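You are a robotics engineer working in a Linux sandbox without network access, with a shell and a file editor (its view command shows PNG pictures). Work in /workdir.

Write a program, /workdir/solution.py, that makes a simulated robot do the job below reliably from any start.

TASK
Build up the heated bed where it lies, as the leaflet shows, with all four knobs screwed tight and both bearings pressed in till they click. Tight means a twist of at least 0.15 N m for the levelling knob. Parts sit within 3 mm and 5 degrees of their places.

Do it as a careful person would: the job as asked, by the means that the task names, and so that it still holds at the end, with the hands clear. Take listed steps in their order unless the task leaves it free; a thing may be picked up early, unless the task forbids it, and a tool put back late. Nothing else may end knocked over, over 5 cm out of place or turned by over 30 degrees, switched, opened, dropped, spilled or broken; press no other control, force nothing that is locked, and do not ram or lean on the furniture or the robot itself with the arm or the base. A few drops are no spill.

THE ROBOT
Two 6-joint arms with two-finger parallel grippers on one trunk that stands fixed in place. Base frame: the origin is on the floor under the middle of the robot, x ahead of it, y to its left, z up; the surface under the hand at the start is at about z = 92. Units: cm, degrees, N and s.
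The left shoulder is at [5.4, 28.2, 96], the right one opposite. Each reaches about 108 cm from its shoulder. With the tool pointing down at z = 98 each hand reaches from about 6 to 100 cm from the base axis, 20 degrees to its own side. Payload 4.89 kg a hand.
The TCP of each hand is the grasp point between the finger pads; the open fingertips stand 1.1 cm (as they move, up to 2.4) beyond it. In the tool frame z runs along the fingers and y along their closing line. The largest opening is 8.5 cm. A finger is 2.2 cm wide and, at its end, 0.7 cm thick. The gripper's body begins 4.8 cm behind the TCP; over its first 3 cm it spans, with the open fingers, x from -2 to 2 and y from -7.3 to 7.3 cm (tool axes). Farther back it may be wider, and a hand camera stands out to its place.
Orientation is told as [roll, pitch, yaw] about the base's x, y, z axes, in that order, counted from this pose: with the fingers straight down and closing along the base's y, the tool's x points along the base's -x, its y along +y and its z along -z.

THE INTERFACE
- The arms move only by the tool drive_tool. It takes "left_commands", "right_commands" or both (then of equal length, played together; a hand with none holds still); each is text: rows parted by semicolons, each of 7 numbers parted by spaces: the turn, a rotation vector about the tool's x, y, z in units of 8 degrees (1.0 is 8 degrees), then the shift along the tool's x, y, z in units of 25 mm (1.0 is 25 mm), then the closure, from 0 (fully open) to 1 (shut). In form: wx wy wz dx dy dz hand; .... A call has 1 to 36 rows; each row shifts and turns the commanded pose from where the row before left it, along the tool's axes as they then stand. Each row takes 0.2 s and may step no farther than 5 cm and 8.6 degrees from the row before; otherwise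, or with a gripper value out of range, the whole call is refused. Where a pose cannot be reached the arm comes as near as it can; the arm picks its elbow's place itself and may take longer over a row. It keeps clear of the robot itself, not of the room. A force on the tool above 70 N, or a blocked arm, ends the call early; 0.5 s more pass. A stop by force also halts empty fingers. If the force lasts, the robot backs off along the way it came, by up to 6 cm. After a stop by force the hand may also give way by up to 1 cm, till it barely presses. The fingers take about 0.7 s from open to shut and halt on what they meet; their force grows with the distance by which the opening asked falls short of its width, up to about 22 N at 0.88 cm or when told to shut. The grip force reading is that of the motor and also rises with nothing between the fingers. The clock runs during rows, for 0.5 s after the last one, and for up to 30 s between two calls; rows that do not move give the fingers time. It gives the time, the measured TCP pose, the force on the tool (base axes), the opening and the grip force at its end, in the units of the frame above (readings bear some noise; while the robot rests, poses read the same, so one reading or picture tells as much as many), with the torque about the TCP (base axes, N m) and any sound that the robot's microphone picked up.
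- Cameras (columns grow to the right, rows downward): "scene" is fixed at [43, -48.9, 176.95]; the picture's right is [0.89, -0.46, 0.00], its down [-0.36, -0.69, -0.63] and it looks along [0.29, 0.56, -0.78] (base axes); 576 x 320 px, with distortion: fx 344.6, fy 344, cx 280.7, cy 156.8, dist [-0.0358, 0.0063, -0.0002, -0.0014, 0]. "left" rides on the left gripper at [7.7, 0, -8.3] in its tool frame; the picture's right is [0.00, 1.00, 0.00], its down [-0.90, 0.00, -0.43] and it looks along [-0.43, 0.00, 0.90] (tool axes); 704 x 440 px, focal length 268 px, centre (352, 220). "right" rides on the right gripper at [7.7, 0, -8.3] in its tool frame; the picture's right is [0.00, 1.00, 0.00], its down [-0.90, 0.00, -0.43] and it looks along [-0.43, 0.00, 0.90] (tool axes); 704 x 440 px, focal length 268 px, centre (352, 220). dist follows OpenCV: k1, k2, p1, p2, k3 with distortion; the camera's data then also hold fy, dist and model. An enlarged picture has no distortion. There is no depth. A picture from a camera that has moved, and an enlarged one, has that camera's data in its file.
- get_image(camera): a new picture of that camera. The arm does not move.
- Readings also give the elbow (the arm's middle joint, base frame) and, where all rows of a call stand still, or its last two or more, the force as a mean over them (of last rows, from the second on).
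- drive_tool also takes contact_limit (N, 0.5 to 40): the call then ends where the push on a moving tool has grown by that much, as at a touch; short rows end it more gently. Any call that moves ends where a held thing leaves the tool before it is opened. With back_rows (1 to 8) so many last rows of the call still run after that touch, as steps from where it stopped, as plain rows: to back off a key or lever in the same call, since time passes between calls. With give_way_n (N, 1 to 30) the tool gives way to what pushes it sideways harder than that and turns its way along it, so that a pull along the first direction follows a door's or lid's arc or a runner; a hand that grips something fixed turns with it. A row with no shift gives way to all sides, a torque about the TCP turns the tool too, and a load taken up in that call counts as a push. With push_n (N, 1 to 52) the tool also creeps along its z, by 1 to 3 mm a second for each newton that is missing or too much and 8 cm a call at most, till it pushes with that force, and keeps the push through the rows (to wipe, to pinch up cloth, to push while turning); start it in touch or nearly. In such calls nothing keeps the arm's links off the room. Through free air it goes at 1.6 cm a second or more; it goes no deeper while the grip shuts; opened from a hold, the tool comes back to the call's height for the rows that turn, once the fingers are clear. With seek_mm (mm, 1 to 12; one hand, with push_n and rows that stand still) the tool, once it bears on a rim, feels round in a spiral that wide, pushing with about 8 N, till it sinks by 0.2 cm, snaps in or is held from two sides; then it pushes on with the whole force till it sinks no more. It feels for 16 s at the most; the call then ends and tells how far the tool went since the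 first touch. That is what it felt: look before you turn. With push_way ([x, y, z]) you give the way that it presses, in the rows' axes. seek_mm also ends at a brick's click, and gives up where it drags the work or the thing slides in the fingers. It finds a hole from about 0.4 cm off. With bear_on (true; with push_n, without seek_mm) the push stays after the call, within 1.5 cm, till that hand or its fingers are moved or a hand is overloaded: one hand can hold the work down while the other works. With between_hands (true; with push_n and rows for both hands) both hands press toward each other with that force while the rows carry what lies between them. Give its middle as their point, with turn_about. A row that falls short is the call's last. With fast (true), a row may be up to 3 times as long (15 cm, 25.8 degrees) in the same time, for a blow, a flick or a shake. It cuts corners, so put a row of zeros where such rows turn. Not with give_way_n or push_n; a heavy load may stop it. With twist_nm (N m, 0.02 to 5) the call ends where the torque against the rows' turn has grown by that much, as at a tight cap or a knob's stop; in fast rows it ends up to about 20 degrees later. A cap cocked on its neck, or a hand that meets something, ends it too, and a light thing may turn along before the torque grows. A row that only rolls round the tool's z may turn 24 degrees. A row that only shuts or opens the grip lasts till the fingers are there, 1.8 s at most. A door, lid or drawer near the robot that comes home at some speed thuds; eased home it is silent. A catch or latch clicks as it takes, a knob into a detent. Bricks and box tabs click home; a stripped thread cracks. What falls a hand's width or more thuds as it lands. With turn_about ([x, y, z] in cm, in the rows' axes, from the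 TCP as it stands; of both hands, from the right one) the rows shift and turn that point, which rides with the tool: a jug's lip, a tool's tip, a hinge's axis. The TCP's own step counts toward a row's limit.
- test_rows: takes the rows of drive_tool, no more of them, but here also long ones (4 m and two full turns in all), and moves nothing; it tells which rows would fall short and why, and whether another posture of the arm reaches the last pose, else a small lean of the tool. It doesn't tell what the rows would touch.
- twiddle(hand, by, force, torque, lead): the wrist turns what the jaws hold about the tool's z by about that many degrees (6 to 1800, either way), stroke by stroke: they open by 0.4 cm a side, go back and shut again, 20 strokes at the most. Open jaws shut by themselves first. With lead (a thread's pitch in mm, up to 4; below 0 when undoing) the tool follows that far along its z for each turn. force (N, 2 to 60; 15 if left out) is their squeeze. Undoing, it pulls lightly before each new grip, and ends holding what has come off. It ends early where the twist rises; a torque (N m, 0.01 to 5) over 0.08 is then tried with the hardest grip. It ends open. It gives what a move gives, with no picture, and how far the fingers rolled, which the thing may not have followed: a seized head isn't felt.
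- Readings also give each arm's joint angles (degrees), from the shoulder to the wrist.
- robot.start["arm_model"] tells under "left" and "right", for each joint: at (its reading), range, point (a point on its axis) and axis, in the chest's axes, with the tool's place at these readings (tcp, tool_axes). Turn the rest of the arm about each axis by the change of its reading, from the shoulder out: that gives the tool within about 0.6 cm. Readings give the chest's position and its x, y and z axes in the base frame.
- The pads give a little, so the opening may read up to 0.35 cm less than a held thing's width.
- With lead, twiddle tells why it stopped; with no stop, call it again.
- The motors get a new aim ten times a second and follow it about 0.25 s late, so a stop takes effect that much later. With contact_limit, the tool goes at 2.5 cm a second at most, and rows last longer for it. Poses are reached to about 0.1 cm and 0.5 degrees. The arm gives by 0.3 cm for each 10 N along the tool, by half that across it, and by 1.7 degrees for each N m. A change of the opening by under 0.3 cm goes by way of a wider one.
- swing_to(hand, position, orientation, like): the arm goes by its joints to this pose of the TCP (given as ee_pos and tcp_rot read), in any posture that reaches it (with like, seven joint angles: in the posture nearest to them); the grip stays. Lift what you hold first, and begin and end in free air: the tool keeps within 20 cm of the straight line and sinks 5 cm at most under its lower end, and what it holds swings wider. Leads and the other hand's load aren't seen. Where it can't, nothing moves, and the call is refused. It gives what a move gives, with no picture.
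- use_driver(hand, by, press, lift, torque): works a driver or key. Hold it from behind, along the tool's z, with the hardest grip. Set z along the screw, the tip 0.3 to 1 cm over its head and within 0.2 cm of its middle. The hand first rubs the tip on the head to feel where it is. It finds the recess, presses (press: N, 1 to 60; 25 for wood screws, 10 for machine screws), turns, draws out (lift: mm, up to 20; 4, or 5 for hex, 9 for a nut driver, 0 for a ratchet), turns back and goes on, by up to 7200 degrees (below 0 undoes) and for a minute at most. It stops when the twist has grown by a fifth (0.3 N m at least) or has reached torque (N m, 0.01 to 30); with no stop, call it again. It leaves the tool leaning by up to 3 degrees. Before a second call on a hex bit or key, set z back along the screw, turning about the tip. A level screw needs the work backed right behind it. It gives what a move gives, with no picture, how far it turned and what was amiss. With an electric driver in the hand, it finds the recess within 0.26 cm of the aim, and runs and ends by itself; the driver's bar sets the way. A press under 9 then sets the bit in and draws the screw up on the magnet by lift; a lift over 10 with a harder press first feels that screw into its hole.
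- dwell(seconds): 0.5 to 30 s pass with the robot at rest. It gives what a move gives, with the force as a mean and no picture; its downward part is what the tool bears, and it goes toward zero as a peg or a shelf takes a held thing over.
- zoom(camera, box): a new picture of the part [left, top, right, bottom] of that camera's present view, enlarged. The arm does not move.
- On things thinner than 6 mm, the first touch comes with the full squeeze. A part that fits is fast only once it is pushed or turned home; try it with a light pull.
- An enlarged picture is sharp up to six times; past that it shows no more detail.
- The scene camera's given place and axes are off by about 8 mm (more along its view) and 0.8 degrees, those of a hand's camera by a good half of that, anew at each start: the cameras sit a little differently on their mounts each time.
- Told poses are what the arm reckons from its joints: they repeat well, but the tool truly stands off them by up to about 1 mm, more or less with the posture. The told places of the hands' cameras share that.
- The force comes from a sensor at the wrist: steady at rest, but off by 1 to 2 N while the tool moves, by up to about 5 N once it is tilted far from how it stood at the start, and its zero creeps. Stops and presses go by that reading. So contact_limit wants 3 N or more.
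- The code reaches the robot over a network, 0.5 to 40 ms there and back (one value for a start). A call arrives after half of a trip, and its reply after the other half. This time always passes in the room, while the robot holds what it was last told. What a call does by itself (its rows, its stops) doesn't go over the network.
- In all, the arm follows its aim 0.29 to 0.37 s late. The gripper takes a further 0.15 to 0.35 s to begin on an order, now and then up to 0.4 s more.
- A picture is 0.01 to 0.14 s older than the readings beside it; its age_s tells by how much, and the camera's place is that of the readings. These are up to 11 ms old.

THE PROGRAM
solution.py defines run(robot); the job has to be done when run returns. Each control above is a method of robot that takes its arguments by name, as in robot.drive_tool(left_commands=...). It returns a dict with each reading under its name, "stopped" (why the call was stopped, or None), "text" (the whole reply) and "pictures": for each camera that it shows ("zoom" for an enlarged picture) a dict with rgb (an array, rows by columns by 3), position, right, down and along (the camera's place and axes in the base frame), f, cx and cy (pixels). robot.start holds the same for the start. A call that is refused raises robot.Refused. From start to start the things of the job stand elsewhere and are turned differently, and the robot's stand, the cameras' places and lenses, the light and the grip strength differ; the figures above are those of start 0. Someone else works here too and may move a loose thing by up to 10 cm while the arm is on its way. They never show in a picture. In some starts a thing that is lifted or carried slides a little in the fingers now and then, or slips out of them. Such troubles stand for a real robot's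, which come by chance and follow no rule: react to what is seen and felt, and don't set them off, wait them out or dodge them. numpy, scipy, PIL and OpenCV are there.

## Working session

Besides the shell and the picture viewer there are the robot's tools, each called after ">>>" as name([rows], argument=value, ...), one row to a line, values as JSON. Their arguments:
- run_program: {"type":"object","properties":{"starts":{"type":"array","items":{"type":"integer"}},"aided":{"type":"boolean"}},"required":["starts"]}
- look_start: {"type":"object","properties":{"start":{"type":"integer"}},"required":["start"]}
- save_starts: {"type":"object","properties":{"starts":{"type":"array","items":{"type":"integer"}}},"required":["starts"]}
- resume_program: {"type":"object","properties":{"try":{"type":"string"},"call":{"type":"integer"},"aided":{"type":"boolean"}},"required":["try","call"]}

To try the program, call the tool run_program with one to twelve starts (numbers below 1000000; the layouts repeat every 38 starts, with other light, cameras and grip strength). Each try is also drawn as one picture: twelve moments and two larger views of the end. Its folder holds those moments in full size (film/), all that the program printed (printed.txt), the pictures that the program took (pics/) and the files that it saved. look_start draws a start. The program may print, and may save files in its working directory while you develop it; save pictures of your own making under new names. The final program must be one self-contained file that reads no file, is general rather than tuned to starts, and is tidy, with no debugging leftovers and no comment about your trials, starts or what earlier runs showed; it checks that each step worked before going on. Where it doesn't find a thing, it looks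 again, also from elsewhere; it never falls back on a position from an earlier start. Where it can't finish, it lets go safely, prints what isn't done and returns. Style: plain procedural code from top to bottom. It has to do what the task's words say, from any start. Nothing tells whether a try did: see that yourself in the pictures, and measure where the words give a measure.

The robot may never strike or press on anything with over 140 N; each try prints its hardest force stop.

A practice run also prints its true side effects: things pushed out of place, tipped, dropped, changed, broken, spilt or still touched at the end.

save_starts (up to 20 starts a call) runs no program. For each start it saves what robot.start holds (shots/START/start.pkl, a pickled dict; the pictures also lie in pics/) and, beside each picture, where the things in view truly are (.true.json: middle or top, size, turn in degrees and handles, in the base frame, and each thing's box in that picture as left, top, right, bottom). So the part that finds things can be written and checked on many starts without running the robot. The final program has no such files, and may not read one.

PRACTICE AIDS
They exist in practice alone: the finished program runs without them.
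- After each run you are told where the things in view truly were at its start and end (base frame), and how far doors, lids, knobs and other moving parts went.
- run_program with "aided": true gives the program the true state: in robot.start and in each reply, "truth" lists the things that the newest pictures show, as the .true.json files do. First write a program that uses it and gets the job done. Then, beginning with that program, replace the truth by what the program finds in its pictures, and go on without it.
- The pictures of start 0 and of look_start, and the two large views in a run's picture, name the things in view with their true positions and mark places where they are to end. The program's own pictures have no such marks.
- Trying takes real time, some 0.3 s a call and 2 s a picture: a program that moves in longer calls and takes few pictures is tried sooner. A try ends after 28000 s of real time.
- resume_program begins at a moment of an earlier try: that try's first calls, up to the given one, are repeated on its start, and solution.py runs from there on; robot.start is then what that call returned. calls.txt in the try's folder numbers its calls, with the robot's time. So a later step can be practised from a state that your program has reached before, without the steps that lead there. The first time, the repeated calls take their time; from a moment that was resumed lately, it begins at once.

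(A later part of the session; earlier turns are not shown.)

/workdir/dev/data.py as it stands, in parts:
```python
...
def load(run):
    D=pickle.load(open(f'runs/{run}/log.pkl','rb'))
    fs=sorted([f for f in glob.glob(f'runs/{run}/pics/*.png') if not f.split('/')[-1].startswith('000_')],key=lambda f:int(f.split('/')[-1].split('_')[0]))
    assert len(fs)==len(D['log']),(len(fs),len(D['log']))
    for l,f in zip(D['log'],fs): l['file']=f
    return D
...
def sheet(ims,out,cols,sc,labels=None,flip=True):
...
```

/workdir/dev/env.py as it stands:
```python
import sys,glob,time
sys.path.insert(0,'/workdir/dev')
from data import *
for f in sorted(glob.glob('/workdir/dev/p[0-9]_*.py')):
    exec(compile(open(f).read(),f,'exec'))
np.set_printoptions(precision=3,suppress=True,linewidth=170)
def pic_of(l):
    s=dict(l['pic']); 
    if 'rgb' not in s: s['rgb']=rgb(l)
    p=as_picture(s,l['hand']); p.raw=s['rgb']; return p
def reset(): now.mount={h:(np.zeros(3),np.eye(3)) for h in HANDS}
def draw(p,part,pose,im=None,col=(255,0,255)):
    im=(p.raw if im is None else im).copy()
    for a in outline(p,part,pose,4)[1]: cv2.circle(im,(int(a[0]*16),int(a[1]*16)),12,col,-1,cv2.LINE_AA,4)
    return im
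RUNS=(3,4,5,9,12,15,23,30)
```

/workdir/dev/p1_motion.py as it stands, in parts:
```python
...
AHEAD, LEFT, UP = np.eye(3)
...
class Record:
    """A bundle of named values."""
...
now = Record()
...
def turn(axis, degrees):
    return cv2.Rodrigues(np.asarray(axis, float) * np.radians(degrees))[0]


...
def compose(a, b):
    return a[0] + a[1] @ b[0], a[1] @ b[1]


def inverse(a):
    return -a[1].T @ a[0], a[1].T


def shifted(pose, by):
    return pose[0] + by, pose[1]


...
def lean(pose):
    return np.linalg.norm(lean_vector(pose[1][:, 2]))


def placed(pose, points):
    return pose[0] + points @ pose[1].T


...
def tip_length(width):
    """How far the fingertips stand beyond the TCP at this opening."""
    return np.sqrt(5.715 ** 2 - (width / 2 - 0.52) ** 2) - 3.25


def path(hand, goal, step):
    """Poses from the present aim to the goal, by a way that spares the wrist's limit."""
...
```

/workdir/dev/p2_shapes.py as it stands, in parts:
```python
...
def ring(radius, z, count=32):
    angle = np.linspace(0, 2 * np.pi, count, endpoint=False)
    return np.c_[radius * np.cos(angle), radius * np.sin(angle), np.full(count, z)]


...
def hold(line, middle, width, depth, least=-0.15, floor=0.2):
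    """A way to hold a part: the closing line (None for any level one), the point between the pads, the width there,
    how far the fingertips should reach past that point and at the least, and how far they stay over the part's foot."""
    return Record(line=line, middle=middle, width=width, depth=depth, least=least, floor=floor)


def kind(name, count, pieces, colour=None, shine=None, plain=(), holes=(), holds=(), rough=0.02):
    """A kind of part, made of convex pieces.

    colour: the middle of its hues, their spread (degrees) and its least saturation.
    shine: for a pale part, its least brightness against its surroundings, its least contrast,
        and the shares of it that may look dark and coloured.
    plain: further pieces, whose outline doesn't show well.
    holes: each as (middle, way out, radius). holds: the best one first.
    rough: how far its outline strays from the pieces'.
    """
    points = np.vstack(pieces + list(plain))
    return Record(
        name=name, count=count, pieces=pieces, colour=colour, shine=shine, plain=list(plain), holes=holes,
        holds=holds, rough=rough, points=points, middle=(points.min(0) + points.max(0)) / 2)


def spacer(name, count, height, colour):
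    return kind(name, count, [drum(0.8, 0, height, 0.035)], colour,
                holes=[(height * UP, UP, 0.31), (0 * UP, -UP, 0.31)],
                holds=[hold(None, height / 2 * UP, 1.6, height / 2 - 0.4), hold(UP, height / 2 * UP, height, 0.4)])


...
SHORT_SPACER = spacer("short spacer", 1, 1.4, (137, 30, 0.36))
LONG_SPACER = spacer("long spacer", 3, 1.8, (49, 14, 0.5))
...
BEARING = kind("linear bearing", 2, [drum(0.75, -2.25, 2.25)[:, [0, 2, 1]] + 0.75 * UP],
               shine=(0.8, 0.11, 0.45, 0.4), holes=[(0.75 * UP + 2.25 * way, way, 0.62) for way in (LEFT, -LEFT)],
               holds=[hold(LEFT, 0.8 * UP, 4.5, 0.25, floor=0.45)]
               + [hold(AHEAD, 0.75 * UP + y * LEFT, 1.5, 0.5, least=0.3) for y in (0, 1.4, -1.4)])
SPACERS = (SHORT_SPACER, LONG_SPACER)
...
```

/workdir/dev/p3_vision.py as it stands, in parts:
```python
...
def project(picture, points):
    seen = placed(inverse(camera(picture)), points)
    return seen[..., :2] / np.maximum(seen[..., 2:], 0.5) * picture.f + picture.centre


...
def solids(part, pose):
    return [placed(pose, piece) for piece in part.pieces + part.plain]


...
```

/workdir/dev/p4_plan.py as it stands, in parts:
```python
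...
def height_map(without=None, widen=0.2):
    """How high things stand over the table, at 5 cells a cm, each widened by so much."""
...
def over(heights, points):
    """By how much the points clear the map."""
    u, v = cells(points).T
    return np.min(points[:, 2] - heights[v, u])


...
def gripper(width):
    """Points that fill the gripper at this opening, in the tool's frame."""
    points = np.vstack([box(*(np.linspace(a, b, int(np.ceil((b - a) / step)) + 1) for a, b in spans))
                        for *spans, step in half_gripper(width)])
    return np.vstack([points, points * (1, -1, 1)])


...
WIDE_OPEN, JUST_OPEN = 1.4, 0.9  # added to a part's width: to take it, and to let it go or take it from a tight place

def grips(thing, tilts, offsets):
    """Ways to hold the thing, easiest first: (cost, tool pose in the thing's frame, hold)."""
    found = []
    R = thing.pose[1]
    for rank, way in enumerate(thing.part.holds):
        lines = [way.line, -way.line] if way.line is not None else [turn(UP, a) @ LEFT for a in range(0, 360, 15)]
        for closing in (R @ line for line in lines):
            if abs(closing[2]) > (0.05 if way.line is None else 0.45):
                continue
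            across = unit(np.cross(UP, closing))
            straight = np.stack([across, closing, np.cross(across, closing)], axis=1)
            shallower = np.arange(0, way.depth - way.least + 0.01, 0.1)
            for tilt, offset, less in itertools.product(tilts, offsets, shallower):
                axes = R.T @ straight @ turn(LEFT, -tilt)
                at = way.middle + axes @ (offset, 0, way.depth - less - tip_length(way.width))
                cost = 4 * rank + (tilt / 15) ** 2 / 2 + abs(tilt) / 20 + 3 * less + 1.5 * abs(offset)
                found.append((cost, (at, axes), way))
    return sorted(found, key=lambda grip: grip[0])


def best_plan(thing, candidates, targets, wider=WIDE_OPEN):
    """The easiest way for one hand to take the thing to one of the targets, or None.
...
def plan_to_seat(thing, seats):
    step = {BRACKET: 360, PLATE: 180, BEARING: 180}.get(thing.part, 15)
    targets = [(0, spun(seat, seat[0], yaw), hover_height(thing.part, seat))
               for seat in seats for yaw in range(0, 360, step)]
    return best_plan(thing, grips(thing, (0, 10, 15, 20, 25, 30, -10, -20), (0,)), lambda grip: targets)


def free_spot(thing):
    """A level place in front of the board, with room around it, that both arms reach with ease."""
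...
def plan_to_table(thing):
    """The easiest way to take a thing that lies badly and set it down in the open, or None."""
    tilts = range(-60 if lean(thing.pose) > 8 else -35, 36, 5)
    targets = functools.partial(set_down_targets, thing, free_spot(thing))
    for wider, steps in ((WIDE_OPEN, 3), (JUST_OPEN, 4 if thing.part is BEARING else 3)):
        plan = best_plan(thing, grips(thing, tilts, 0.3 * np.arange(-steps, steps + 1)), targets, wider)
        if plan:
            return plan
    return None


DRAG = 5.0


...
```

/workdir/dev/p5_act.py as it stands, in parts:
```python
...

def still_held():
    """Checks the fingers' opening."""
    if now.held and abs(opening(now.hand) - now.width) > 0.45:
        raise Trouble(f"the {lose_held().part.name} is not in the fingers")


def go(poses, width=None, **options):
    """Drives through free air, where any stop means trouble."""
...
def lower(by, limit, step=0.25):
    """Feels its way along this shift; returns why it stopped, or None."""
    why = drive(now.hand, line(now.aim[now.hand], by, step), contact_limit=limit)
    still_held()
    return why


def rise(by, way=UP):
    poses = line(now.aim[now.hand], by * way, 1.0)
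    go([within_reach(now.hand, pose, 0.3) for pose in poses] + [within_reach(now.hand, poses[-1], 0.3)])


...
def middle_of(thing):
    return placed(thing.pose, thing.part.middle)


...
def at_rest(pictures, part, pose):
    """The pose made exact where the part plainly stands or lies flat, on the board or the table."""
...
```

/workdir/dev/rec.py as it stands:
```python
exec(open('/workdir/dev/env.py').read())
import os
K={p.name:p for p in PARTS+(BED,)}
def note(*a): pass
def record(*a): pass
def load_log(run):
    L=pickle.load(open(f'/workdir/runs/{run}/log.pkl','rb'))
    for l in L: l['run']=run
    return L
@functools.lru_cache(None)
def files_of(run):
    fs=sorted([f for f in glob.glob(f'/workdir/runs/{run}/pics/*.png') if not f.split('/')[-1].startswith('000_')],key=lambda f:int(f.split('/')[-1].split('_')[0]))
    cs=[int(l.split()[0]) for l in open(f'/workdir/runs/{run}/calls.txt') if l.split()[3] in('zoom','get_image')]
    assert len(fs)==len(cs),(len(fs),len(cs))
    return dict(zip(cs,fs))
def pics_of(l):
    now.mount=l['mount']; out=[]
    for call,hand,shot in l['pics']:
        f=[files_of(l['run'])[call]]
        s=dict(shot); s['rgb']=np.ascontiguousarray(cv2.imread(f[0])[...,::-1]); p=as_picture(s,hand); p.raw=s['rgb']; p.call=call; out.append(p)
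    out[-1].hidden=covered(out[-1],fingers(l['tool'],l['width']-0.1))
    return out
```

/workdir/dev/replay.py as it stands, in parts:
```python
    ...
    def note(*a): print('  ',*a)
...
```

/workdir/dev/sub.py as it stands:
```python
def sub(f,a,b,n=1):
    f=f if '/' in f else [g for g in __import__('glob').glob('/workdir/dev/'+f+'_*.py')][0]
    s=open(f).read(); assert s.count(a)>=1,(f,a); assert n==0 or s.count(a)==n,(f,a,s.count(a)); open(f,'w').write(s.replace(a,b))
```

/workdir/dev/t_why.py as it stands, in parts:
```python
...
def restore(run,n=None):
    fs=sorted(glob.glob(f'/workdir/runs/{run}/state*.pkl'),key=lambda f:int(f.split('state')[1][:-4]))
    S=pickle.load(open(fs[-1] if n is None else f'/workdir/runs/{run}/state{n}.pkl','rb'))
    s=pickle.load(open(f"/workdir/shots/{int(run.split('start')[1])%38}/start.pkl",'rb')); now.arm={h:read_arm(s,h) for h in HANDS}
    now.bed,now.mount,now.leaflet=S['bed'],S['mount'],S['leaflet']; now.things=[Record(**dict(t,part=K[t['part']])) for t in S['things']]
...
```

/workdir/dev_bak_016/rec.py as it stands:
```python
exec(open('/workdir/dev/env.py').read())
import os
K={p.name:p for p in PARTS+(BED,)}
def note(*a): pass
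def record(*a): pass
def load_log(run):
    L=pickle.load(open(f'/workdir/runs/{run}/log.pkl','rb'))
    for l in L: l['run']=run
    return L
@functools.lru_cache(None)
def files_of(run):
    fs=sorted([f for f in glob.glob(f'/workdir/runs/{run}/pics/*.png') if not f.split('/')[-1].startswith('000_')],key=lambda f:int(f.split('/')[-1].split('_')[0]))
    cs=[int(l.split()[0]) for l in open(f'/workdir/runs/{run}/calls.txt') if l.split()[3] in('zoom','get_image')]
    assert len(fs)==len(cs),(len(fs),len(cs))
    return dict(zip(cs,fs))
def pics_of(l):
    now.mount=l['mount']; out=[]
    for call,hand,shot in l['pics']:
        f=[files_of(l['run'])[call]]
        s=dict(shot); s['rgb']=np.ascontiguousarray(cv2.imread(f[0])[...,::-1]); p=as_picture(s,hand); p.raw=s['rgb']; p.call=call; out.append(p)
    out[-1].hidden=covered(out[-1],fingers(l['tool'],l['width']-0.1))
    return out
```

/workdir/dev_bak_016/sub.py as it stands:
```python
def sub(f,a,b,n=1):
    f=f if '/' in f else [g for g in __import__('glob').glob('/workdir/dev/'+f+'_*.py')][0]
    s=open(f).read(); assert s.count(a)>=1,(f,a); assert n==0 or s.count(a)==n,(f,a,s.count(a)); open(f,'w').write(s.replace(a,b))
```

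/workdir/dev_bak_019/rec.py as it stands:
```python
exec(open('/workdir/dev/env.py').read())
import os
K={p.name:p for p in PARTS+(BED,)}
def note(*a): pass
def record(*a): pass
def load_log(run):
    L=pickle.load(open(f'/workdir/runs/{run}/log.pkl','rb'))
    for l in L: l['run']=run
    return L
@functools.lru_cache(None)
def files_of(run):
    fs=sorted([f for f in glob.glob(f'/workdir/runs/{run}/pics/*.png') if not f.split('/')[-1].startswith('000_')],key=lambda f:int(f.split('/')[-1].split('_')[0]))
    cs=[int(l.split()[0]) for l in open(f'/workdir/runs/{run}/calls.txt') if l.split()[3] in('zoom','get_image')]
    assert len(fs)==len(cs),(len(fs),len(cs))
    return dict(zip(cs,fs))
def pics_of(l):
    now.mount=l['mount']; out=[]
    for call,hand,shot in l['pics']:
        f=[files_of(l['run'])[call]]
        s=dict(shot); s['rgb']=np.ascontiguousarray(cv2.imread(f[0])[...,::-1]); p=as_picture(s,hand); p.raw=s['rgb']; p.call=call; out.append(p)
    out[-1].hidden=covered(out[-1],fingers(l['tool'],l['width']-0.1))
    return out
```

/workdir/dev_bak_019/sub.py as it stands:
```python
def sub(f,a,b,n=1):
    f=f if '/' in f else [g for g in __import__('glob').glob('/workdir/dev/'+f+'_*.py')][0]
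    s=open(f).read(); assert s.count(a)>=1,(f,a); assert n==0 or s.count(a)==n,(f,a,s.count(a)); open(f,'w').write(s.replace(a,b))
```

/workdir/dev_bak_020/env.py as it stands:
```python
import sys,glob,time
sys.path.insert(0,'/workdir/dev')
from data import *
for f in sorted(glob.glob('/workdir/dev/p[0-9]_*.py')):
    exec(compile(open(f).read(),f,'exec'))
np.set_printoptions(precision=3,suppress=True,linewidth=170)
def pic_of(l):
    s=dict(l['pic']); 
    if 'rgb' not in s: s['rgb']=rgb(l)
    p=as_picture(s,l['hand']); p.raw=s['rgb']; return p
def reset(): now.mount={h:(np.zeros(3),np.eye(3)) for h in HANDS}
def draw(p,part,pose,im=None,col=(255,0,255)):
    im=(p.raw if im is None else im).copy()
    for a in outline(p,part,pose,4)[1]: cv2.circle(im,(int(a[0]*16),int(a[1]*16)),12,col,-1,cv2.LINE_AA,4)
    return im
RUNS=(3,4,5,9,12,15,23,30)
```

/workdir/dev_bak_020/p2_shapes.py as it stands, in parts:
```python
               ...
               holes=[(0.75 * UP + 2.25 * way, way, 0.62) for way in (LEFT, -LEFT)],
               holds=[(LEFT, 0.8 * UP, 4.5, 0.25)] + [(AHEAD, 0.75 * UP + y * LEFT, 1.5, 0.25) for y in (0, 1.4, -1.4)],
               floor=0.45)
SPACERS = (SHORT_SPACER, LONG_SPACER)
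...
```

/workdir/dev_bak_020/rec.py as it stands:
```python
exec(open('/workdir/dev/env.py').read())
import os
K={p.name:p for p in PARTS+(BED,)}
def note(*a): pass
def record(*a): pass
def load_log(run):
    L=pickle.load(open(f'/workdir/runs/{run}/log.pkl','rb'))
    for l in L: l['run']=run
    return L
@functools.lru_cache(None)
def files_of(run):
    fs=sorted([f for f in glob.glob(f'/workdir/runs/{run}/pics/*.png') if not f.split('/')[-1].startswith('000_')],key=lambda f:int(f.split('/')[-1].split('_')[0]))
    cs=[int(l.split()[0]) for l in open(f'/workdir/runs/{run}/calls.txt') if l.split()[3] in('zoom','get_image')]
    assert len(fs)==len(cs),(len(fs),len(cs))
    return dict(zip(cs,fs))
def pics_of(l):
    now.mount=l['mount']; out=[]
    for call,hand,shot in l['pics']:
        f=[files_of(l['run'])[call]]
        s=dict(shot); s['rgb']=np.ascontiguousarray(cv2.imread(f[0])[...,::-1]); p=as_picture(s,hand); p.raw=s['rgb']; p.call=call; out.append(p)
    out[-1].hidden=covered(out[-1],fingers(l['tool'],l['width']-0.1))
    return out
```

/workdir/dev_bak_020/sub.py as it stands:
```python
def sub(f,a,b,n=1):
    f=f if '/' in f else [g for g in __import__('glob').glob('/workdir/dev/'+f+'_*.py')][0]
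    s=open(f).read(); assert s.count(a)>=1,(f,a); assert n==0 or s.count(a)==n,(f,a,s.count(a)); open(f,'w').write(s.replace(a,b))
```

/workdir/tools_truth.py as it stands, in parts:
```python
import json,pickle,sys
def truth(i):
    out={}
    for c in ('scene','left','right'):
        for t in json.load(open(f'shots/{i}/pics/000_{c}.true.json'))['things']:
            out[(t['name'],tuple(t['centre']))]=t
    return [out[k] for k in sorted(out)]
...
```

```bash
cd /workdir; grep -v "identify" runs/021_start214/log.txt | cut -c1-200 | tail -42 | head -24; echo; grep -n "drag\|bears\|trouble" runs/021_start207/log.txt | cut -c1-220; echo;  grep -n "drag\|bears\|trouble" runs/021_start212/log.txt | cut -c1-220
```

```text
   877 c517 survey 
   897 c537    examine linear b 0.59 true [ 0.1  -0.09 -0.03] 134 at [89.7   9.71 92.77] lean 14.98
   901 c539    examine linear b 0.65 true [-0.02 -0.04  0.12] 134 at [89.58  9.76 92.92] lean 0.79
   901 c539 survey lin[86  1]0.70 lin[90 10]1.00
   910 c543    examine linear b 0.42 true [  1.14 -11.47   0.12] 134 at [90.74 -1.67 92.92] lean 0.55
   914 c545    examine linear b 0.30 true [-3.16 -8.73  4.16] 134 at [86.44  1.07 96.96] lean 0.37
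   922 c549    examine linear b 0.70 true [-0.01 -0.05  0.1 ] 134 at [89.59  9.75 92.9 ] lean 0.39
   922 c549 drag None
   922 c549 trouble no hand can take the linear bearing as it lies
   946 c568    examine linear b 0.61 true [-0.14  0.57  0.41] 134 at [89.46 10.37 93.21] lean 8.97
   950 c570    examine linear b 0.66 true [-0.02 -0.02  0.12] 134 at [89.58  9.78 92.92] lean 0.72
   950 c570 survey lin[87  0]0.70 lin[90 10]1.00
   959 c574    examine linear b 0.68 true [-0.02 -0.03  0.1 ] 134 at [89.58  9.77 92.9 ] lean 0.35
   963 c576    examine linear b 0.61 true [ 0.02 -0.05  0.07] 134 at [89.62  9.75 92.87] lean 1.08
   963 c576 drag None
   963 c576 trouble no hand can take the linear bearing as it lies
   989 c597    examine linear b 0.62 true [-0.09 -0.02  0.29] 134 at [89.51  9.78 93.09] lean 5.76
   994 c599    examine linear b 0.66 true [ 0.   -0.06  0.08] 134 at [89.6   9.74 92.88] lean 0.78
   994 c599 survey lin[87  1]0.70 lin[90 10]1.00
  1002 c603    examine linear b 0.64 true [-0.01 -0.04  0.08] 134 at [89.59  9.76 92.88] lean 0.38
  1006 c605    examine linear b 0.62 true [-0.01 -0.04  0.09] 134 at [89.59  9.76 92.89] lean 0.60
  1006 c605 drag None
  1006 c605 trouble no hand can take the linear bearing as it lies
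  1025 c615    examine linear b 0.37 true [-0.97 -8.68  2.67] 134 at [88.63  1.12 95.47] lean 0.95

55:   240 c139 trouble the long spacer is not in the fingers
72:   318 c184    stop: stopped in row 5 (right hand): it sank and bears again, or is held from two sides; the commanded pose is now the measure
79:   332 c193 trouble the long spacer has moved
112:   473 c279 trouble the levelling knob is not in the fingers
115:   485 c286 drag {'cost': np.float64(0.6136939800055462), 'hand': 'right', 'pose': (array([74.89, -6.09, 97.  ]), array([[-0.87, -0.5 ,  0.  ],
118:   507 c292    bears [ 0.02 -0.05 -0.06] [-0.4, -0.3, 2.7]
119:   510 c293    dragged [ 0.41 -5.01 -0.17] [-0.4, 0.2, -0.1]
122:   522 c300 drag {'cost': np.float64(0.5357319549302143), 'hand': 'right', 'pose': (array([74.69, -6.17, 97.02]), array([[-0.87, -0.5 ,  0.  ],
125:   542 c304    bears [ 0.02  0.02 -0.1 ] [-0.3, -0.5, 2.9]
126:   546 c305    dragged [ 0.45 -4.98 -0.17] [-0.2, 0.0, 0.2]
129:   558 c312 drag {'cost': np.float64(0.5353629531867482), 'hand': 'right', 'pose': (array([74.44, -6.28, 97.04]), array([[-0.87, -0.5 ,  0.  ],
132:   580 c318    bears [ 0.02  0.03 -0.11] [-0.3, -0.2, 2.4]
133:   583 c319    dragged [ 0.49 -4.98 -0.23] [-0.1, 0.2, 0.5]
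136:   595 c326 drag {'cost': np.float64(0.46689966274205424), 'hand': 'right', 'pose': (array([73.99, -6.42, 97.07]), array([[-0.87, -0.5 ,  0.  ],
139:   615 c332    bears [ 0.04 -0.06 -0.14] [-0.3, -0.2, 2.8]
140:   618 c333    dragged [ 0.56 -5.03 -0.24] [-0.5, 0.2, 0.3]
143:   630 c340 drag {'cost': np.float64(0.4669079956145709), 'hand': 'right', 'pose': (array([73.83, -6.44, 97.03]), array([[-0.87, -0.5 ,  0.  ],
146:   650 c346    bears [-0.02 -0.01 -0.1 ] [0.1, -0.2, 2.8]
147:   653 c347    dragged [ 0.46 -4.97 -0.21] [-0.7, 0.1, 0.2]
148:   655 c348 trouble the levelling knob would not lie well
151:   667 c355 drag {'cost': np.float64(0.4756556639690102), 'hand': 'right', 'pose': (array([73.81, -6.51, 97.01]), array([[-0.87, -0.5 ,  0.  ],
154:   687 c361    bears [ 0.01  0.01 -0.07] [-0.5, -0.1, 2.5]
155:   690 c362    dragged [ 0.56 -4.99 -0.19] [-0.4, 0.4, 0.1]
204:   914 c489 trouble the linear bearing is not in the fingers
395:  1234 c763 trouble the linear bearing is not in the fingers

28:   119 c71 trouble the cable bracket is not in the fingers
44:   205 c111 trouble the short spacer is not in the fingers
94:   430 c240 trouble the carriage plate is not in the fingers
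119:   530 c302 trouble the levelling knob is not in the fingers
125:   558 c318 trouble the levelling knob is not in the fingers
167:   773 c435 trouble the levelling knob is not in the fingers
188:   883 c495 trouble the linear bearing is not in the fingers
190:   892 c500 drag {'cost': np.float64(2.2376132015894625), 'hand': 'left', 'pose': (array([93.18,  5.22, 97.01]), array([[-0.87,  0.  ,  0.5 ],
193:   904 c504    bears [-0.06  0.01  0.03] [0.7, 1.5, 1.6]
194:   907 c505    dragged [-1.39  4.83 -0.14] [1.1, 1.0, -0.9]
201:   944 c523 drag {'cost': np.float64(2.217837174243554), 'hand': 'left', 'pose': (array([93.18,  5.62, 97.01]), array([[-0.87,  0.  ,  0.5 ],
204:   956 c528    bears [ 0.04 -0.03  0.04] [0.4, 1.4, 1.3]
205:   960 c529    dragged [-1.24  4.84 -0.09] [0.9, 1.0, -1.1]
238:  1019 c576 drag {'cost': np.float64(2.1930196166820655), 'hand': 'left', 'pose': (array([93.26,  6.16, 97.01]), array([[-0.87,  0.  ,  0.5 ],
241:  1031 c580    bears [0.02 0.02 0.04] [0.6, 1.4, 1.7]
242:  1034 c581    dragged [-1.33  4.77 -0.08] [1.1, 0.9, -1.1]
245:  1048 c588 drag {'cost': np.float64(2.174483344258451), 'hand': 'left', 'pose': (array([93.32,  6.52, 97.01]), array([[-0.87,  0.  ,  0.5 ],
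248:  1062 c594    bears [ 0.   -0.01  0.03] [0.7, 1.6, 1.7]
249:  1065 c595    dragged [-1.34  4.8  -0.08] [0.4, 1.4, -0.8]
307:  1136 c668 drag {'cost': np.float64(2.1696815416556623), 'hand': 'left', 'pose': (array([93.44,  6.85, 97.01]), array([[-0.87,  0.  ,  0.5 ],
310:  1155 c674    bears [-0.01 -0.02  0.02] [0.7, 1.6, 1.7]
311:  1158 c675    dragged [-1.36  4.84 -0.1 ] [1.3, 1.2, -0.2]
312:  1160 c676 trouble the linear bearing would not lie well
315:  1173 c683 drag {'cost': np.float64(2.1702106192817703), 'hand': 'left', 'pose': (array([93.57,  7.25, 97.01]), array([[-0.87,  0.  ,  0.5 ],
318:  1187 c688    bears [-0.01 -0.03  0.03] [0.3, 1.9, 1.7]
319:  1190 c689    dragged [-1.25  4.82 -0.15] [0.7, 1.4, -0.7]
377:  1262 c762 drag {'cost': np.float64(2.163932131778979), 'hand': 'left', 'pose': (array([93.64,  7.61, 97.01]), array([[-0.87,  0.  ,  0.5 ],
380:  1281 c768    bears [-0.01 -0.    0.01] [0.5, 1.7, 2.0]
381:  1284 c769    dragged [-1.33  4.81 -0.13] [0.4, 1.2, -0.4]
432:  1355 c835 drag {'cost': np.float64(2.179099890959323), 'hand': 'left', 'pose': (array([93.83,  7.93, 97.01]), array([[-0.87,  0.  ,  0.5 ],
435:  1375 c842    bears [ 0.06 -0.05  0.07] [0.5, 1.9, 2.0]
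436:  1378 c843    dragged [-1.29  4.79 -0.1 ] [0.5, 1.2, -0.9]
458:  1484 c898 trouble the linear bearing is not in the fingers
```

```bash
cd /workdir; cat > /tmp/t17.py <<'EOF'
exec(open('/workdir/dev/rec.py').read())
ims=[];lab=[]
for run,cs in (('021_start224',(533,536,559)),('021_start214',(549,547)),('021_start212',(500,)),('021_start207',(286,300))):
    F=files_of(run)
    for c in cs:
        if c in F: ims.append(np.ascontiguousarray(cv2.imread(F[c])[...,::-1])); lab.append(run[-3:]+':'+str(c))
sheet(ims,'tmp_a.png',3,0.7,lab)
EOF
python /tmp/t17.py
```

```text
(no output)
```

View /workdir/tmp_a.png

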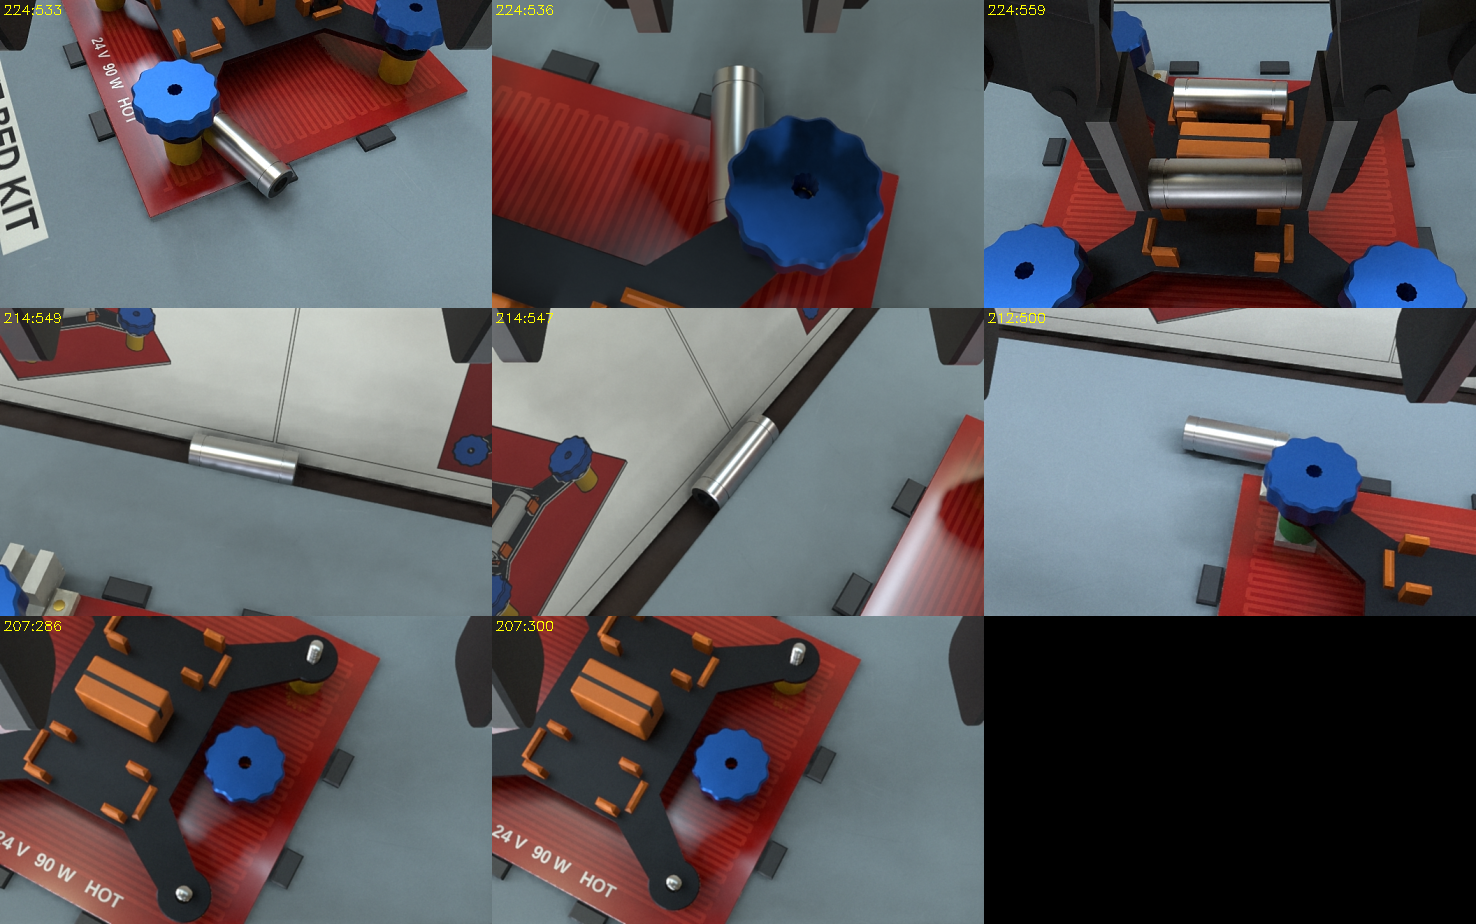

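```bash
cd /workdir; cp -r dev dev_bak_021; cat > /tmp/f4.py <<'EOF'
exec(open('dev/sub.py').read())
sub('p2','plain=(), holes=(), holds=(), rough=0.02):','plain=(), holes=(), holds=(), nips=(), rough=0.02):')
sub('p2','''    holes: each as (middle, way out, radius). holds: the best one first.
''','''    holes: each as (middle, way out, radius).
    holds: the best one first. nips: shallow holds, just to get it out of a groove.
''')
sub('p2','holds=holds, rough=rough,','holds=holds, nips=nips, rough=rough,')
sub('p2','''hold(UP, height / 2 * UP, height, 0.4)])''','''hold(UP, height / 2 * UP, height, 0.4)],
                nips=[hold(UP, height / 2 * UP, height, -0.1, least=-0.5)])''')
sub('p2','''for y in (0, 1.4, -1.4)])''','''for y in (0, 1.4, -1.4)],
               nips=[hold(LEFT, 0.75 * UP, 4.5, -0.05, least=-0.45)])''')
sub('p4','def grips(thing, tilts, offsets):','def grips(thing, holds, tilts, offsets):')
sub('p4','enumerate(thing.part.holds):','enumerate(holds):')
sub('p4','''    return best_plan(thing, grips(thing, (0, 10, 15, 20, 25, 30, -10, -20), (0,)), lambda grip: targets)''',
'''    candidates = grips(thing, thing.part.holds, (0, 10, 15, 20, 25, 30, -10, -20), (0,))
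    return best_plan(thing, candidates, lambda grip: targets)''')
sub('p4','''    tilts = range(-60 if lean(thing.pose) > 8 else -35, 36, 5)
    targets = functools.partial(set_down_targets, thing, free_spot(thing))
    for wider, steps in ((WIDE_OPEN, 3), (JUST_OPEN, 4 if thing.part is BEARING else 3)):
        plan = best_plan(thing, grips(thing, tilts, 0.3 * np.arange(-steps, steps + 1)), targets, wider)
''','''    part, targets = thing.part, functools.partial(set_down_targets, thing, free_spot(thing))
    for holds, wider, most_tilt, steps in ((part.holds, WIDE_OPEN, 35, 3),
                                           (part.holds, JUST_OPEN, 35, 4 if part is BEARING else 3),
                                           (part.nips, JUST_OPEN, 50, 4)):
        tilts = range(-60 if lean(thing.pose) > 8 else -35, most_tilt + 1, 5)
        plan = best_plan(thing, grips(thing, holds, tilts, 0.3 * np.arange(-steps, steps + 1)), targets, wider)
''')
sub('p4','''DRAG = 5.0
''','''def footprint(points):
    return cv2.convexHull(points[:, :2].astype(np.float32))


def way_out(thing, tool, width):
    """The shortest level shift that takes the gripped thing out from under the fitted ones; None if it lies free."""
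    heights, points = height_map(without=thing), placed(thing.pose, thing.part.points)
    roofs = [footprint(piece) for other in now.things if other.fitted for piece in solids(other.part, other.pose)
             if piece[:, 2].min() > points[:, 2].max() - 0.3]
    for far, way in itertools.product(np.arange(0, 4.1, 0.4), ring(1, 0, 16)):
        if all(cv2.intersectConvexConvex(footprint(points + far * way), roof)[0] < 0.01 for roof in roofs):
            if far == 0:
                break
            if over(heights, placed(shifted(tool, (far + 0.3) * way), gripper(width))) > 0:
                return (far + 0.3) * way
    return None


DRAG = 5.0
''')
sub('p5','''    still_held()
    rise(3, way_up)
''','''    still_held()
    sideways = way_out(thing, tool, plan.width)
    if sideways is not None:
        note("   way out", sideways)  #dbg
        lower(sideways + 0.1 * UP, 4)
    rise(3, way_up)
''')
EOF
python /tmp/f4.py; awk 'length>120 && !/#dbg/ {print FILENAME": "FNR": "length}' dev/p*.py; cat > /tmp/t18.py <<'EOF'
exec(open('/tmp/t10.py').read().rsplit('if __name__==',1)[0])
def tilt_of(R): return round(np.degrees(np.arctan2(-R[2, 0], -R[2, 2])))
def show(tag,th):
    t0=time.time(); pl=plan_to_table(th); t1=time.time()
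    print(tag,compose(inverse(now.bed),(middle_of(th),np.eye(3)))[0],pl and (round(pl.cost,1),pl.hand,pl.width,pl.wider,(pl.grip[1].T@(pl.grip[0]-th.part.middle)+[0,0,tip_length(pl.width)]).round(2),tilt_of(compose(th.pose,pl.grip)[1]),tilt_of(compose(pl.pose,pl.grip)[1]),way_out(th,compose(th.pose,pl.grip),pl.width)),'%.1f'%(t1-t0))
for run,c in (('021_start224',533),('021_start214',549),('021_start212',500),('020_start72',401),('017_start16',340),('017_start10',406)):
    sts=sorted(int(f.split('state')[1][:-4]) for f in glob.glob(f'/workdir/runs/{run}/state*.pkl'))
    restore(run,max(s for s in sts if s<c)); now.things=[t for t in now.things if t.fitted]; now.held=None
    l=[l for l in load_log(run) if l['tag']=='examine' and l['pics'][-1][0]==c][0]; part=K[l['part']]
    pose=at_rest(pics_of(l),part,l['pose']); th=Record(part=part,pose=pose,score=1,fitted=False,takes=1); now.things.append(th)
    show(run,th)
for run in ('021_start213','021_start214','021_start224','021_start212','021_start220'):
    restore(run); base=[t for t in now.things if t.fitted]
    for part,R,x,z in ((BEARING,np.eye(3),15.3,-0.45),(BEARING,np.eye(3),15.15,0.05),(BEARING,np.eye(3),15.0,0.3),(LONG_SPACER,turn(AHEAD,90),15.3,-0.4),(SHORT_SPACER,turn(AHEAD,90),15.25,-0.1)):
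        for y in (0,12):
            th=Record(part=part,pose=(placed(now.bed,np.array([x,y,z]))-R@part.middle,R),score=1,fitted=False,takes=1); now.things=base+[th]
            show(f'{now.bed[0][:2].round()} {part.name[:4]}',th)
EOF
python /tmp/t18.py
```

```text
021_start224 [-3.439 -6.995  0.781] (np.float64(13.1), 'left', 1.5, 1.4, array([-2. , -0. ,  0.5]), 0, 0, array([1.5, 0. , 0. ])) 0.4
021_start214 [15.23  -0.373 -0.306] (np.float64(3.2), 'left', 4.5, 0.9, array([ 0.9 ,  0.  , -0.45]), 5, 5, None) 0.9
021_start212 [9.343 8.566 0.45 ] None 0.9
020_start72 [0.844 6.129 0.728] (np.float64(20.1), 'left', 1.5, 0.9, array([-0.55,  0.  , -0.5 ]), -35, -35, None) 0.8
017_start16 [-5.277 -0.133  0.807] None 1.2
017_start10 [-7.261 -1.035  0.696] (np.float64(2.7), 'left', 4.5, 0.9, array([ 1.2,  0. , -0.1]), 0, 0, None) 0.6
[69.  5.] line [15.3  -0.   -0.45] (np.float64(2.9), 'left', 4.5, 0.9, array([ 1.2 ,  0.  , -0.35]), 0, 0, None) 0.9
[69.  5.] line [15.3  12.   -0.45] (np.float64(2.7), 'left', 4.5, 0.9, array([ 1.2 ,  0.  , -0.35]), 0, 0, None) 0.9
[69.  5.] line [15.15  0.    0.05] (np.float64(2.2), 'left', 4.5, 1.4, array([0.9, 0. , 0. ]), 0, 0, None) 0.1
[69.  5.] line [15.15 12.    0.05] (np.float64(2.0), 'left', 4.5, 1.4, array([0.9, 0. , 0. ]), 0, 0, None) 0.1
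[69.  5.] line [15.  -0.   0.3] (np.float64(1.6), 'left', 4.5, 1.4, array([0.9, 0. , 0.2]), 0, 0, None) 0.1
[69.  5.] line [15.  12.   0.3] (np.float64(1.2), 'left', 4.5, 1.4, array([0.6, 0. , 0.1]), 0, 0, None) 0.1
[69.  5.] long [15.3  0.  -0.4] (np.float64(22.7), 'left', 1.8, 0.9, array([ 1.2,  0. , -0.3]), 0, 9, None) 1.4
[69.  5.] long [15.3 12.  -0.4] (np.float64(22.5), 'left', 1.8, 0.9, array([ 1.2,  0. , -0.3]), 0, 9, None) 1.3
[69.  5.] shor [15.25 -0.   -0.1 ] (np.float64(22.1), 'left', 1.4, 0.9, array([ 1.2,  0. , -0.1]), 0, 9, None) 1.3
[69.  5.] shor [15.25 12.   -0.1 ] (np.float64(21.9), 'left', 1.4, 0.9, array([ 1.2,  0. , -0.1]), 0, 9, None) 1.2
[74. 10.] line [15.3   0.   -0.45] None 1.0
[74. 10.] line [15.3  12.   -0.45] (np.float64(3.0), 'left', 4.5, 0.9, array([ 1.2 ,  0.  , -0.45]), 0, 0, None) 0.9
[74. 10.] line [15.15  0.    0.05] (np.float64(2.9), 'left', 4.5, 1.4, array([ 0.9,  0. , -0.1]), 5, 5, None) 0.1
[74. 10.] line [15.15 12.    0.05] (np.float64(2.6), 'left', 4.5, 1.4, array([ 0.9,  0. , -0.2]), 0, 0, None) 0.1
[74. 10.] line [15.   0.   0.3] (np.float64(1.9), 'left', 4.5, 1.4, array([0.6, 0. , 0.1]), 5, 5, None) 0.1
[74. 10.] line [15.  12.   0.3] (np.float64(1.4), 'left', 4.5, 1.4, array([0.9, 0. , 0.2]), 0, 0, None) 0.1
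[74. 10.] long [15.3  0.  -0.4] (np.float64(23.6), 'left', 1.8, 0.9, array([ 1.2,  0. , -0.5]), 5, 9, None) 1.3
[74. 10.] long [15.3 12.  -0.4] (np.float64(22.5), 'left', 1.8, 0.9, array([ 1.2,  0. , -0.3]), 0, 9, None) 1.3
[74. 10.] shor [15.25  0.   -0.1 ] (np.float64(22.7), 'left', 1.4, 0.9, array([ 0.9,  0. , -0.3]), 5, 9, None) 1.2
[74. 10.] shor [15.25 12.   -0.1 ] (np.float64(21.9), 'left', 1.4, 0.9, array([ 1.2,  0. , -0.1]), 0, 9, None) 1.2
[79.  5.] line [15.3   0.   -0.45] None 0.9
[79.  5.] line [15.3  12.   -0.45] None 0.9
[79.  5.] line [15.15  0.    0.05] (np.float64(4.0), 'left', 4.5, 0.9, array([ 0.3 ,  0.  , -0.35]), 20, 20, None) 0.8
[79.  5.] line [15.15 12.    0.05] (np.float64(3.8), 'left', 4.5, 1.4, array([ 0.89,  0.  , -0.2 ]), 10, 10, None) 0.2
[79.  5.] line [15.   0.   0.3] (np.float64(4.3), 'left', 4.5, 1.4, array([ 0.28,  0.  , -0.2 ]), 20, 20, None) 0.2
[79.  5.] line [15.  12.   0.3] (np.float64(3.1), 'left', 4.5, 1.4, array([ 0.59,  0.  , -0.1 ]), 10, 10, None) 0.1
[79.  5.] long [15.3  0.  -0.4] None 1.2
[79.  5.] long [15.3 12.  -0.4] None 1.1
[79.  5.] shor [15.25  0.   -0.1 ] (np.float64(24.9), 'left', 1.4, 0.9, array([ 0.9,  0. , -0.5]), 15, 9, None) 1.1
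[79.  5.] shor [15.25 12.   -0.1 ] (np.float64(22.9), 'left', 1.4, 0.9, array([ 0.6,  0. , -0.3]), 10, 9, None) 1.1
[84. -5.] line [15.3   0.   -0.45] None 0.9
[84. -5.] line [15.3  12.   -0.45] None 0.9
[84. -5.] line [15.15  0.    0.05] None 0.9
[84. -5.] line [15.15 12.    0.05] (np.float64(6.1), 'left', 4.5, 0.9, array([-0.  ,  0.  , -0.45]), 30, 30, None) 0.9
[84. -5.] line [15.   0.   0.3] (np.float64(7.2), 'right', 4.5, 0.9, array([-0.6 ,  0.  , -0.35]), 30, 30, None) 0.9
[84. -5.] line [15.  12.   0.3] (np.float64(6.7), 'left', 4.5, 1.4, array([-0.33,  0.  , -0.19]), 30, 30, None) 0.2
[84. -5.] long [15.3  0.  -0.4] None 1.1
[84. -5.] long [15.3 12.  -0.4] (np.float64(34.8), 'right', 1.8, 0.9, array([ 1.2,  0. , -0.5]), -50, 9, None) 1.1
[84. -5.] shor [15.25 -0.   -0.1 ] None 1.0
[84. -5.] shor [15.25 12.   -0.1 ] (np.float64(27.5), 'left', 1.4, 0.9, array([-0.6,  0. , -0.4]), 40, 9, None) 1.0
[84. 15.] line [15.3   0.   -0.45] None 0.9
[84. 15.] line [15.3  12.   -0.45] None 0.9
[84. 15.] line [15.15  0.    0.05] (np.float64(4.4), 'left', 4.5, 0.9, array([ 0.3 ,  0.  , -0.35]), 20, 20, None) 0.8
[84. 15.] line [15.15 12.    0.05] (np.float64(3.4), 'left', 4.5, 0.9, array([ 0.6 ,  0.  , -0.25]), 15, 15, None) 0.8
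[84. 15.] line [15.   0.   0.3] (np.float64(4.7), 'left', 4.5, 1.4, array([ 0.28,  0.  , -0.2 ]), 20, 20, None) 0.2
[84. 15.] line [15.  12.   0.3] (np.float64(3.6), 'left', 4.5, 1.4, array([ 0.29,  0.  , -0.2 ]), 15, 15, None) 0.1
[84. 15.] long [15.3  0.  -0.4] None 1.1
[84. 15.] long [15.3 12.  -0.4] None 1.1
[84. 15.] shor [15.25  0.   -0.1 ] None 1.0
[84. 15.] shor [15.25 12.   -0.1 ] (np.float64(23.8), 'left', 1.4, 0.9, array([ 0.6,  0. , -0.5]), 15, 9, None) 1.1
```

```bash
cd /workdir; python - <<'EOF'
import json,glob,numpy as np
for i in range(38):
    T={}
    for f in glob.glob(f'shots/{i}/pics/*.true.json'):
        d=json.load(open(f)); d=d if isinstance(d,list) else d.get('things',d)
        for t in d: T[t['name']]=t
    if 'print bed leaflet' in T:
        l=T['print bed leaflet']; b=T.get('heated bed') or T.get('bed kit board')
        print(i,{k:v for k,v in l.items() if k not in('box','name')},b and b.get('centre',b.get('middle')))
EOF
```

```text
(no output)
```

```bash
cd /workdir; ls shots/0 shots/0/pics; cat dev/lay.py | head -30; grep -l leaflet -r shots --include=*.json | head; grep -l leaflet -r runs --include=*.json 2>/dev/null | head -3
```

```text
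shots/0:
pics
start.pkl

shots/0/pics:
000_left.json
000_left.png
000_left.true.json
000_right.json
000_right.png
000_right.true.json
000_scene.json
000_scene.png
000_scene.true.json
import sys; sys.path.insert(0,'/workdir')
import numpy as np
from tools_truth import truth
def layout(i):
    T=truth(i)
    be=[t['centre'] for t in T if 'bearing' in t['name']]; bed=[t['centre'] for t in T if t['name']=='heated bed']
    if bed: B=np.array(bed[0][:2]+[93.2])
    elif len(be)==2: B=np.array([min(b[0] for b in be)+2.1,be[0][1]-31,93.2])
    else: B=None
    return B,[t for t in T if 'bed' not in t['name']]
if __name__=='__main__':
    for i in range(38):
        B,T=layout(i)
        if B is None: print(i,'no bed'); continue
        far=[(t['name'][:6],round(t['centre'][0]-B[0]),round(t['centre'][1]-B[1])) for t in T if t['centre'][0]-B[0]>12.5 or t['centre'][0]-B[0]<-24 or abs(t['centre'][1]-B[1])>44]
        C=np.array([t['centre'][:2] for t in T if 'plate' not in t['name']]); d=np.linalg.norm(C[:,None]-C,axis=2)+np.eye(len(C))*99
        print(i,B[:2],len(T),round(d.min(),1),far)
```

```bash
cd /workdir; cat > /tmp/t19.py <<'EOF'
exec(open('/tmp/t10.py').read().rsplit('if __name__==',1)[0])
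ims=[]
for d in sorted(glob.glob('/workdir/runs/021_*')):
    run=d.split('/')[-1]; restore(run); F=files_of(run); cs=sorted(F)
    best=None
    for c in cs[:16]:
        j=json.load(open(F[c][:-4]+'.json')) if os.path.exists(F[c][:-4]+'.json') else None
        if j is None: continue
        if best is None: print(run,c,list(j.keys())); best=1
    break
for run,c in (('021_start224',451),('021_start214',549),('021_start212',500)):
    restore(run); l=[l for l in load_log(run) if l['tag']=='examine' and l['pics'][-1][0]==c][0]
    mid=compose(inverse(now.bed),(placed(l['pose'],BEARING.middle),np.eye(3)))[0]
    sts=sorted(int(f.split('state')[1][:-4]) for f in glob.glob(f'/workdir/runs/{run}/state*.pkl')); restore(run,max(s for s in sts if s<c))
    for p in pics_of(l)[:2]:
        im=p.raw.copy()
        for x,z,col in ((14.5,-0.3,(0,255,0)),(15.3,-1.2,(255,0,255)),(16.3,-1.2,(255,128,0))):
            pts=project(p,placed(now.bed,np.c_[np.full(40,x),np.linspace(-10,10,40)+mid[1],np.full(40,z)]))
            for a in pts: cv2.circle(im,(int(a[0]),int(a[1])),1,col,-1)
        ims.append(im)
sheet(ims,'tmp_a.png',2,1.0)
EOF
sed -i '1a import json' /tmp/t19.py; python /tmp/t19.py
```

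```text
021_start202 3 ['position', 'right', 'down', 'along', 'f', 'cx', 'cy', 'age_s']
```

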